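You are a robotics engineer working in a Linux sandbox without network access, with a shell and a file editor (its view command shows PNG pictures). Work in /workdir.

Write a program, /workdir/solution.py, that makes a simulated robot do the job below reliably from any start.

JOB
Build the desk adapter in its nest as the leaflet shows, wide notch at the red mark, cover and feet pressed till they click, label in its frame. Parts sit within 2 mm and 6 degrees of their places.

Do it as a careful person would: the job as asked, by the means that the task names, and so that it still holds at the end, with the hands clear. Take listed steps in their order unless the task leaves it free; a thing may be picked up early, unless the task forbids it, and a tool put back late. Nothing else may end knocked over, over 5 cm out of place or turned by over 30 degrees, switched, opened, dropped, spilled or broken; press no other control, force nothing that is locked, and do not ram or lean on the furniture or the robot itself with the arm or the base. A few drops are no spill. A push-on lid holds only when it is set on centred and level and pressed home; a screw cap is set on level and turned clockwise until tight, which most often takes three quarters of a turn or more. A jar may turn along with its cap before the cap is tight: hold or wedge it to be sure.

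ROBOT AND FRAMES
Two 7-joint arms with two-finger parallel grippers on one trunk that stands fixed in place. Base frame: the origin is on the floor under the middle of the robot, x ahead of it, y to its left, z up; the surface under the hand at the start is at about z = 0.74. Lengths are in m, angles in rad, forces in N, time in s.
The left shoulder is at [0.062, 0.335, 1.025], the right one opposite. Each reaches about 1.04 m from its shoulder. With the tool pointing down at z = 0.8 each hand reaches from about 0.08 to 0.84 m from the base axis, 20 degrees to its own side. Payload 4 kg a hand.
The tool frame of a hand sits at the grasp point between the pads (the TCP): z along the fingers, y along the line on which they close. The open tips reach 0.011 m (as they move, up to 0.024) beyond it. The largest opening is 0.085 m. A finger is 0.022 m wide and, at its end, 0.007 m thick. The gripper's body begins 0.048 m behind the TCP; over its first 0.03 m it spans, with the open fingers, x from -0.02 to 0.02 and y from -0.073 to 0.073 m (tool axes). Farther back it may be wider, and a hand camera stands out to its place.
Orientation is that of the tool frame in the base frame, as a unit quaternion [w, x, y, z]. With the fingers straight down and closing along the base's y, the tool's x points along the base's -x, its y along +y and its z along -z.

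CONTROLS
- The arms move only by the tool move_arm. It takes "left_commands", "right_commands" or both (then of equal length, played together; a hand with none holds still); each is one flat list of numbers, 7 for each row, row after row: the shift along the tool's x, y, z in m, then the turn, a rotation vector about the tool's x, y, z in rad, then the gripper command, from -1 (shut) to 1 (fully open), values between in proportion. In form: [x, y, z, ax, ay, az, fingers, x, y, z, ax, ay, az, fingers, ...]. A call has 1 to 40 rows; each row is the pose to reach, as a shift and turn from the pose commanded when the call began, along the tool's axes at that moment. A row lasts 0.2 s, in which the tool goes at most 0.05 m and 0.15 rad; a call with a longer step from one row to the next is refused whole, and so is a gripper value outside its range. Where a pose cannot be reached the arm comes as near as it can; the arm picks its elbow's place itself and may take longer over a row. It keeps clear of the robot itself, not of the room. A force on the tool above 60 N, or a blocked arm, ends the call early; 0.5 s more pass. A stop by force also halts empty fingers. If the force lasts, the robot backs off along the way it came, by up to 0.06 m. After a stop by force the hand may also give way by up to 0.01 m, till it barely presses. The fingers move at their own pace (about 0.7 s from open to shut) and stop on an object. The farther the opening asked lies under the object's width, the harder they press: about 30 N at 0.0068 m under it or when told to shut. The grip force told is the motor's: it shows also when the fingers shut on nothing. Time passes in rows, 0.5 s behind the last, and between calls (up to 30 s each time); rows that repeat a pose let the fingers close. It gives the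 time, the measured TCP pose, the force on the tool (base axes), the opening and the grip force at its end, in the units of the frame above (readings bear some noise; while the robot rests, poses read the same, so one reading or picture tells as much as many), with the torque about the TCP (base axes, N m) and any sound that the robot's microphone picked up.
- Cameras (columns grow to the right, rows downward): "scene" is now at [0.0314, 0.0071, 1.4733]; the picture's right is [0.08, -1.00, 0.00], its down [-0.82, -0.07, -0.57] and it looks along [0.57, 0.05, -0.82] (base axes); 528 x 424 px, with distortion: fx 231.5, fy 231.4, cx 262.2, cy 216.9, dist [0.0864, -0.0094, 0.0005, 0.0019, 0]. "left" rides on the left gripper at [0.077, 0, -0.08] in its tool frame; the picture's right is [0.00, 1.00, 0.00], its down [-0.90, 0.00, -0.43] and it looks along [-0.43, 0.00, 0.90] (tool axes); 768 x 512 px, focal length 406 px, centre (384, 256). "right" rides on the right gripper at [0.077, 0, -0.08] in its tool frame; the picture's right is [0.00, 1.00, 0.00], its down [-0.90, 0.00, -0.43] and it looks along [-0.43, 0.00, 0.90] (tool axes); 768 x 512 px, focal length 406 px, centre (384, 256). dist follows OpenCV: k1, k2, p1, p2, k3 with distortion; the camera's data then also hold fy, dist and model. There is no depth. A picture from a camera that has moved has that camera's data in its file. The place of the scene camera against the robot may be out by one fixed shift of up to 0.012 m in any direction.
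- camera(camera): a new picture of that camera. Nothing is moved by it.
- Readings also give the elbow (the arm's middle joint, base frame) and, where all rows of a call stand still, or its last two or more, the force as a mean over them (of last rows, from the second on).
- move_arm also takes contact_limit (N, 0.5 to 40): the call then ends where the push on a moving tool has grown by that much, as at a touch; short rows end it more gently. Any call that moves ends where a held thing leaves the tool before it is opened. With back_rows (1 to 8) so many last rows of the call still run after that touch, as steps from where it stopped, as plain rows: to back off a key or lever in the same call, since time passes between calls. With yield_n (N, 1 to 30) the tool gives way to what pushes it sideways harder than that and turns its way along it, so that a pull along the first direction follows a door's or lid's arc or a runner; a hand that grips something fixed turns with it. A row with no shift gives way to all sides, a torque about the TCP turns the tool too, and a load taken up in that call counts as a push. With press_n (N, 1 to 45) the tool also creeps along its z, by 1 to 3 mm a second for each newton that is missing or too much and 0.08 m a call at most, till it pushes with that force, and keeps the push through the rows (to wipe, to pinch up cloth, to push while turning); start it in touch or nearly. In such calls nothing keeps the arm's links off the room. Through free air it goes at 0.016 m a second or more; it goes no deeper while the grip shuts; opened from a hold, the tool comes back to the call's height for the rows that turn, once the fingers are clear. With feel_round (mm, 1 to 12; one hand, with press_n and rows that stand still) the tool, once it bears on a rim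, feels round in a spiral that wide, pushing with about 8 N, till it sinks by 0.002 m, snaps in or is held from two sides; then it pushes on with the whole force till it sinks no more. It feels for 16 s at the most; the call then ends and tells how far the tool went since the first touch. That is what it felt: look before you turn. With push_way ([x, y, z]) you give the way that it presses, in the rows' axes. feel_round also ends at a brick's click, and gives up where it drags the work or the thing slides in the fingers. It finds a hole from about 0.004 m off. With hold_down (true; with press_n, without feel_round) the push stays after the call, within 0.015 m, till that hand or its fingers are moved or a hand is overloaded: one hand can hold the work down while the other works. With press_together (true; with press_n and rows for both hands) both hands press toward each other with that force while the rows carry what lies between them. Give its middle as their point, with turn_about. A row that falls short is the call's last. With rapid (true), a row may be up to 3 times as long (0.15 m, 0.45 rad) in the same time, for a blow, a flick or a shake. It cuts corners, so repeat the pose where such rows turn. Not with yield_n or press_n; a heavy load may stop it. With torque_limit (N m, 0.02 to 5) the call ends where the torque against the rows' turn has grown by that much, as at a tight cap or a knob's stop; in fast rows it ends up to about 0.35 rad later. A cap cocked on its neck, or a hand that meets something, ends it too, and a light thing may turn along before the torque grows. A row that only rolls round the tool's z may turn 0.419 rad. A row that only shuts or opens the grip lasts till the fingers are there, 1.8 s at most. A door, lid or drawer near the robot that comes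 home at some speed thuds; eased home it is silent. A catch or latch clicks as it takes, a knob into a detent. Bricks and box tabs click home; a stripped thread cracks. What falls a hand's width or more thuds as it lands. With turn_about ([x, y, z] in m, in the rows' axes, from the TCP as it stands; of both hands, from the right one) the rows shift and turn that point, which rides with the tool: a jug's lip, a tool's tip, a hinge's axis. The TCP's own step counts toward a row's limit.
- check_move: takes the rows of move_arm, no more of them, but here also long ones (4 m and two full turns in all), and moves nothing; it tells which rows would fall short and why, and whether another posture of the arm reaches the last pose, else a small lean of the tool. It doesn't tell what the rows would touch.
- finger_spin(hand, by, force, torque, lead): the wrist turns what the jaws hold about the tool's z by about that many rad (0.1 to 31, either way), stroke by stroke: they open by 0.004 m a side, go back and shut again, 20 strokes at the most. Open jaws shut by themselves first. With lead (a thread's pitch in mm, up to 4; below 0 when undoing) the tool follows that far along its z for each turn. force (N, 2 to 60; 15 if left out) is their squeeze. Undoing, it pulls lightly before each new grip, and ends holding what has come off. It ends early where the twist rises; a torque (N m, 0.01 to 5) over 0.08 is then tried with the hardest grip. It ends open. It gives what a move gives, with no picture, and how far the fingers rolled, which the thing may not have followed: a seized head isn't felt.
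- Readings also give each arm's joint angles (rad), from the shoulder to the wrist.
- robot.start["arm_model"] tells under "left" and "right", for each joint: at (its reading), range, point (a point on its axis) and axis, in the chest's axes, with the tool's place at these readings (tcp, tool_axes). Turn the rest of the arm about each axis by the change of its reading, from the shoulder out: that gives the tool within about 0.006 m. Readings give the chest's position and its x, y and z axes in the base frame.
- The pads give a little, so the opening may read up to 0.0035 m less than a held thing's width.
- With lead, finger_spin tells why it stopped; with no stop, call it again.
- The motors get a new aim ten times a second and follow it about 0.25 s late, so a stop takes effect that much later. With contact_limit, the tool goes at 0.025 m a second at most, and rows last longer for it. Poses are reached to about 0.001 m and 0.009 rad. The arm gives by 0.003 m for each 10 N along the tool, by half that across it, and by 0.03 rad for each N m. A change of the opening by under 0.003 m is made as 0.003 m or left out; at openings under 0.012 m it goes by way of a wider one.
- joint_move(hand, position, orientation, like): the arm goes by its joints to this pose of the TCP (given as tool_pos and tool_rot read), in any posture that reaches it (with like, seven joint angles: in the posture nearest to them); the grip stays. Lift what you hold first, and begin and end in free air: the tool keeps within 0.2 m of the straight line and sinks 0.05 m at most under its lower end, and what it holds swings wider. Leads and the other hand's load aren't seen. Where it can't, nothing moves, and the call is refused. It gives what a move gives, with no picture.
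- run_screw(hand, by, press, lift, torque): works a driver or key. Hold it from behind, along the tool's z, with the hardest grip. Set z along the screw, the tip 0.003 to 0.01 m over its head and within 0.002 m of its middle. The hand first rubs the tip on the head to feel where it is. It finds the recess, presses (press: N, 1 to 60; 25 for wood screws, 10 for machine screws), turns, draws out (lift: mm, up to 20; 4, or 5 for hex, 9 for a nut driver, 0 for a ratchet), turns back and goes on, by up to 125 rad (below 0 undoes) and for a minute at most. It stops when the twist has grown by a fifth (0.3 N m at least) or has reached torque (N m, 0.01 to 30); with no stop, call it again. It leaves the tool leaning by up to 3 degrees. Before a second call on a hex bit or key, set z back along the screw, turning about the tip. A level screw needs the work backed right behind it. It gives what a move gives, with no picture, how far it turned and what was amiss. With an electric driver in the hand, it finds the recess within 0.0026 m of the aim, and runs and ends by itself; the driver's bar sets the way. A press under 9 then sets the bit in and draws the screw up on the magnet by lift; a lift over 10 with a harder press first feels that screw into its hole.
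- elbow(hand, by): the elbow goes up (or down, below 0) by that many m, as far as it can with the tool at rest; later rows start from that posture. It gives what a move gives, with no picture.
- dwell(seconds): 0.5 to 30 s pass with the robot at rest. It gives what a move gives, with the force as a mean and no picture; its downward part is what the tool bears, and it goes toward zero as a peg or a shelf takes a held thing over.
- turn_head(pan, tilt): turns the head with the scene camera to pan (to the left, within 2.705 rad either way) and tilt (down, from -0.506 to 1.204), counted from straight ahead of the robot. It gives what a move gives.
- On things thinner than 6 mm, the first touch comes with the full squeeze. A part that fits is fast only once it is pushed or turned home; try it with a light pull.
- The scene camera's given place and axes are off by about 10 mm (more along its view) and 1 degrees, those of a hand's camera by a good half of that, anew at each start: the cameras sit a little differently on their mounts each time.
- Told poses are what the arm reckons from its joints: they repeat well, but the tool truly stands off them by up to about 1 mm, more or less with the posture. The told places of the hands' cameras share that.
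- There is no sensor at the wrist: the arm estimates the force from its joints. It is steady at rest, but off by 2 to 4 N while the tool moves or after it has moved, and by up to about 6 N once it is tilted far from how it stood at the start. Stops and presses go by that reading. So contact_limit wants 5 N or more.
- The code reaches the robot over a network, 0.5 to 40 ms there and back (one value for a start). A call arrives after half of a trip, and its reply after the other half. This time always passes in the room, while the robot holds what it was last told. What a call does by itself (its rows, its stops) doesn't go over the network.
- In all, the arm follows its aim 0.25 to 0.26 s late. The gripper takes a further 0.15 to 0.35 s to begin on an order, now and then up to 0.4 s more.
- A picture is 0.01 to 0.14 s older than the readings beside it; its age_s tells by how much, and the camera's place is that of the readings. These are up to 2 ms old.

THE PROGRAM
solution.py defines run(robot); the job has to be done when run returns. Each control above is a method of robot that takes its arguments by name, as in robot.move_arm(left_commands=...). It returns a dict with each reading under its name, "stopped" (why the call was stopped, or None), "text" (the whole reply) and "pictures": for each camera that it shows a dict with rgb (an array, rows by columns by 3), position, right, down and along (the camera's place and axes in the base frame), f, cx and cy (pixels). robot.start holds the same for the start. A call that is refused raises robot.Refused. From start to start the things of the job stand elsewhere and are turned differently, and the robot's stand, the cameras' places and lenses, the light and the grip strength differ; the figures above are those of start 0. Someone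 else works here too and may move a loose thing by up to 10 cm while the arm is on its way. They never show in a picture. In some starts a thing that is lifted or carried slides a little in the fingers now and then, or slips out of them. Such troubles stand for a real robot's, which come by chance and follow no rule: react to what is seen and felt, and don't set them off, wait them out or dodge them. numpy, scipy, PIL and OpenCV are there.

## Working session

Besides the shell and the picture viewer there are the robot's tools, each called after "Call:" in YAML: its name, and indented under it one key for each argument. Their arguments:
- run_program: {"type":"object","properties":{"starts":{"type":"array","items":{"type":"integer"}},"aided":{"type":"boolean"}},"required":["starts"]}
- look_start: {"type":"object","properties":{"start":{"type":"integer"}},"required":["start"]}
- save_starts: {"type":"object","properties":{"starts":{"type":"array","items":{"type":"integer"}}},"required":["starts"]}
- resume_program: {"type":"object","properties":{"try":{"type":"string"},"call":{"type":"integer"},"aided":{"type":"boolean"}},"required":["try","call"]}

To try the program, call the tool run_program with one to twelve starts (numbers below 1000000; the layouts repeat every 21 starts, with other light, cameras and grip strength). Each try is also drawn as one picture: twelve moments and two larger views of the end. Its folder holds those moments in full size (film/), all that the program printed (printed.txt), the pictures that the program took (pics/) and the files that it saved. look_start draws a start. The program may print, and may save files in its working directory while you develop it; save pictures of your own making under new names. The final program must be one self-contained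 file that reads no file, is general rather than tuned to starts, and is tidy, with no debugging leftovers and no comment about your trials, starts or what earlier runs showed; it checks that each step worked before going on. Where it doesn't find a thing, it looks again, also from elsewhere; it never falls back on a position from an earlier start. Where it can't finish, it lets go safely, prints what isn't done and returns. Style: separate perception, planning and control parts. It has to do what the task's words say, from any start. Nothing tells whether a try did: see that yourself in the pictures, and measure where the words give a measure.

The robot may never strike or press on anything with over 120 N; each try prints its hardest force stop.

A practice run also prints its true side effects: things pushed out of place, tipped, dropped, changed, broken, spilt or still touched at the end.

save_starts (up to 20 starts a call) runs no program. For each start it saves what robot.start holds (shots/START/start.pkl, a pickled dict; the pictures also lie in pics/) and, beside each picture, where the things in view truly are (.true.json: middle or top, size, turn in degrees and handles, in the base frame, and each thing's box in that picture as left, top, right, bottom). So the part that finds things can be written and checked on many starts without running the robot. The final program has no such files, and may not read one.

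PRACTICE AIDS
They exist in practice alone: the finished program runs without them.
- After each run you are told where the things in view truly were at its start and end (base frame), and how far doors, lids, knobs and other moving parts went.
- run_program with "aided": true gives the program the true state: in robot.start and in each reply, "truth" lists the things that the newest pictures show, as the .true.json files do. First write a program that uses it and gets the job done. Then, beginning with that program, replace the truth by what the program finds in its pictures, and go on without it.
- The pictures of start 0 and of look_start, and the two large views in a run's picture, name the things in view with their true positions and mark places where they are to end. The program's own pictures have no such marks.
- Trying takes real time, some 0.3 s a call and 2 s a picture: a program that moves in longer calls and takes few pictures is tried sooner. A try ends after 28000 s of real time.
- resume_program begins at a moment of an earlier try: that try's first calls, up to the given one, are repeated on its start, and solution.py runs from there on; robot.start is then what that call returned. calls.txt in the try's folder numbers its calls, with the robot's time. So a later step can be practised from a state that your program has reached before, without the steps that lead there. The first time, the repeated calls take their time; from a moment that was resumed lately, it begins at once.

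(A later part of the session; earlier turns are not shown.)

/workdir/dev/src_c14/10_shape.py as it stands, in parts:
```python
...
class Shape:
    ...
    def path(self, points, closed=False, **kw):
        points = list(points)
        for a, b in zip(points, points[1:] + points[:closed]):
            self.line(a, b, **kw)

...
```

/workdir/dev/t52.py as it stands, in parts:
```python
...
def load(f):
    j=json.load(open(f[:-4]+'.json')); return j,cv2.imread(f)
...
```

```bash
cd /workdir; for s in 240 241 242 243 244 245; do echo "== $s: $(cat runs/071_start$s/printed.txt | head -5)"; done; cd dev; python t52.py 071 240:.611,.085 241:.611,-.015 242:.611,.134 243:.611,.134 244:.661,.035 245:.611,.134; cmp ../solution.py ../runs/071_start245/solution.py && cmp ../solution.py ../runs/070_start234/solution.py && echo same
```

```text
== 240: 
== 241: 
== 242: 
== 243: 
== 244: 
== 245: 
240 gaps 2.3 1.1 (28,23) off 0.6 | gaps 1.7 1.2 (29,21) off 0.2
241 gaps 1.8 1.1 (17,57) off 0.3 | gaps 2.0 3.4 (26,1) off -0.7
242 gaps 4.1 1.8 (0,41) off 1.1 | gaps 1.4 1.4 (13,30) off 0.0
243 gaps 1.7 1.2 (22,31) off 0.2 | gaps 1.2 1.4 (19,33) off -0.1
244 gaps 2.2 2.7 (15,-1) off -0.2 | gaps 1.5 3.6 (19,0) off -1.1
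245 gaps 1.8 1.3 (19,30) off 0.2 | gaps 1.3 1.5 (18,22) off -0.1
same
```

View /workdir/dev/v.png

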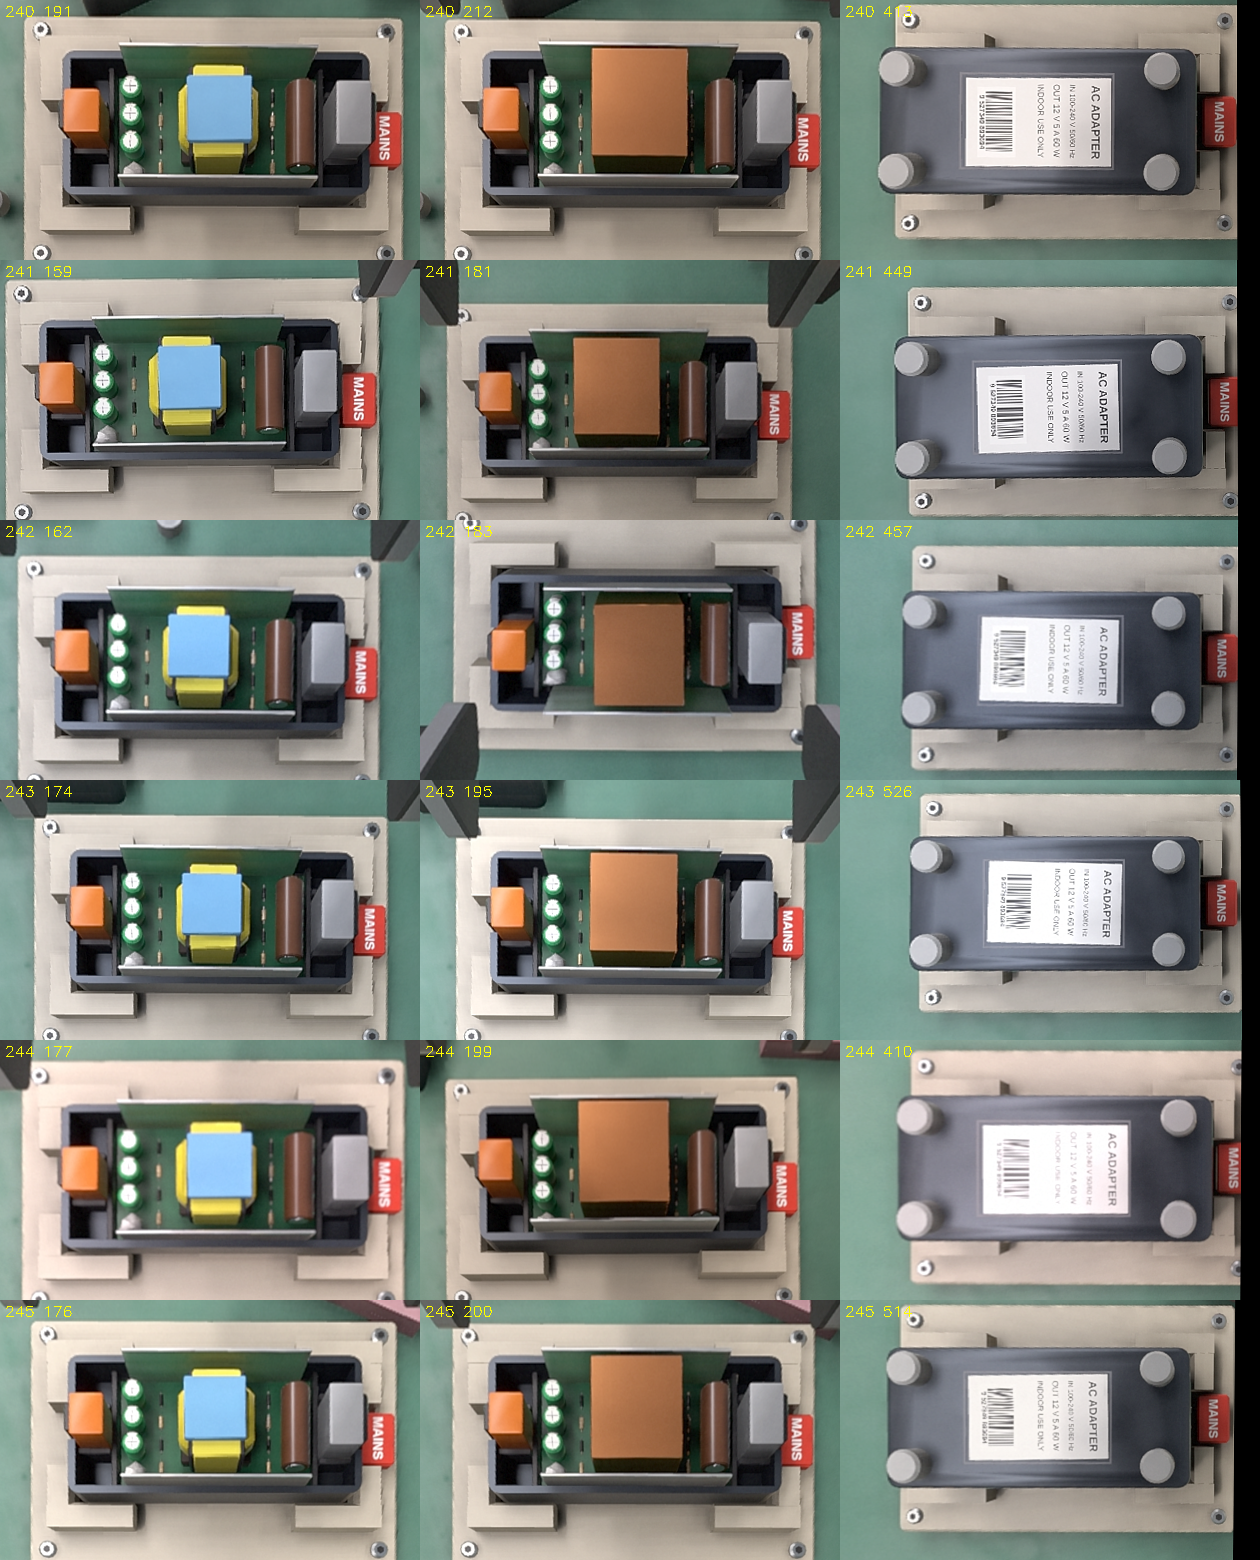

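```bash
cd /workdir/dev; cat > t53.py <<'EOF'
"""pictures of a gripped part that are followed at once by a search from high up"""
import glob,json,os,numpy as np,cv2
num=lambda f:int(os.path.basename(f).split('_')[0]); ims=[]
for d in sorted(glob.glob('/workdir/runs/07[01]_start*')):
    fs=sorted(glob.glob(d+'/pics/*_[lr]*.json'),key=num); J=[json.load(open(f)) for f in fs]; hits=[]
    tip=[np.array(j['position'])+0.1*(0.903*np.array(j['along'])-0.43*np.array(j['down']))+0.077*(0.43*np.array(j['along'])+0.903*np.array(j['down'])) for j in J]
    for k in range(8,len(fs)-1):
        if tip[k][2]<0.80 and J[k+1]['position'][2]>0.965:
            hits.append(num(fs[k]))
            pair=[cv2.resize(cv2.imread(f[:-5]+'.png'),(312,208),interpolation=cv2.INTER_AREA) for f in fs[k:k+2]]
            ims.append(cv2.putText(np.hstack(pair),'%s %d'%(d[-3:],num(fs[k])),(4,16),0,.55,(0,255,255),2))
    print(d[-3:],len(fs),hits)
ims+=[ims[0]*0]*(-len(ims)%3); cv2.imwrite('v.png',np.vstack([np.hstack(ims[k:k+3]) for k in range(0,len(ims),3)]))
EOF
python t53.py
```

```text
234 149 [502]
235 117 []
236 137 [170, 432]
237 106 []
238 134 [74, 387, 401]
239 120 []
240 122 [142]
241 127 [288, 331]
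242 130 [403, 416]
243 150 [333, 345, 394]
244 118 [202, 369]
245 140 [46, 281, 321, 473]
```

View /workdir/dev/v.png

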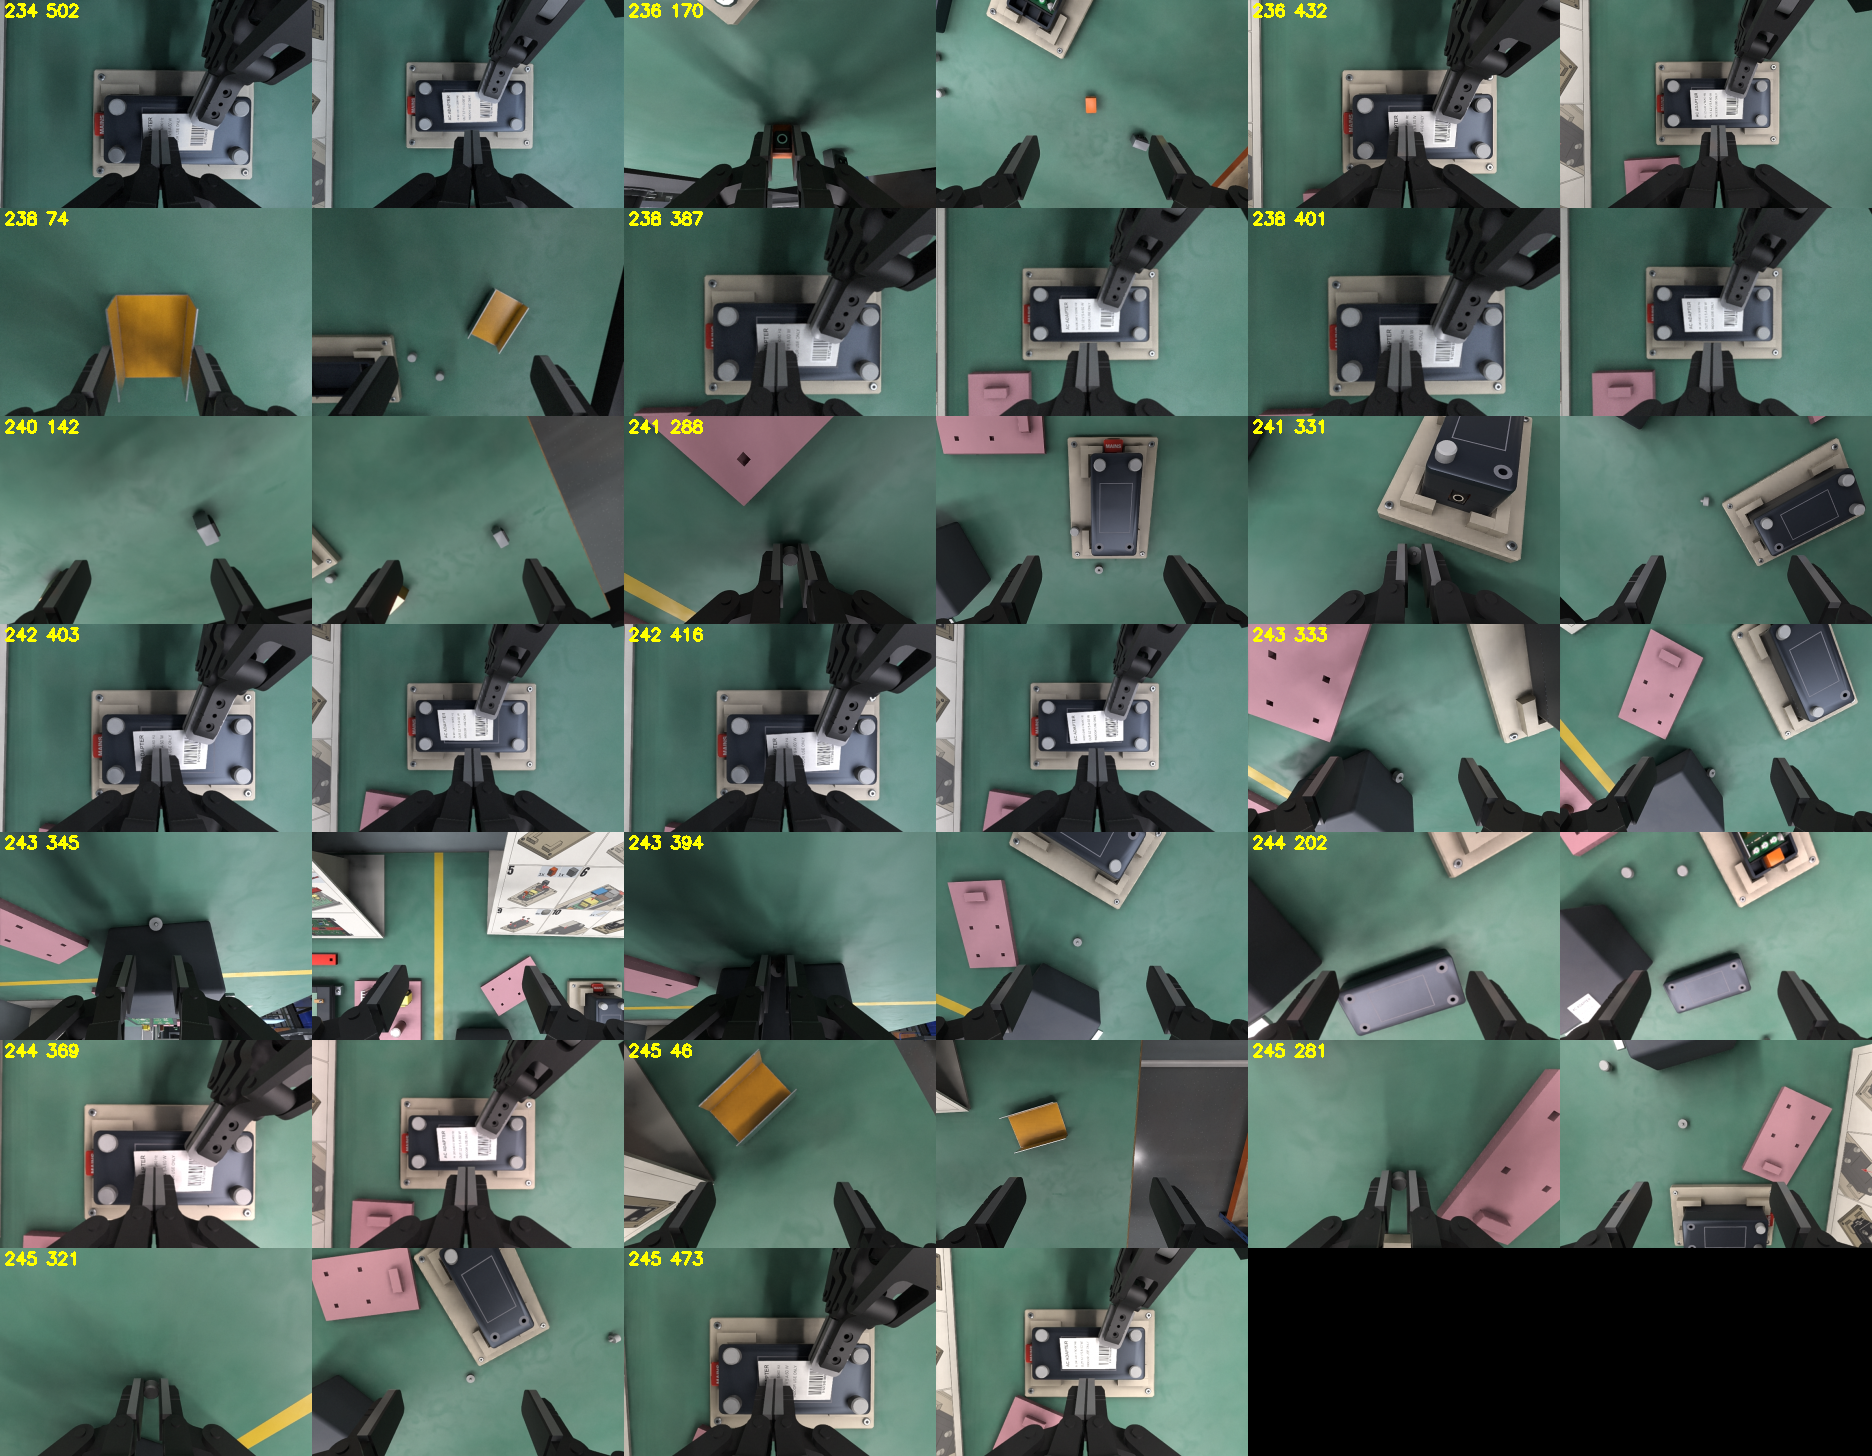

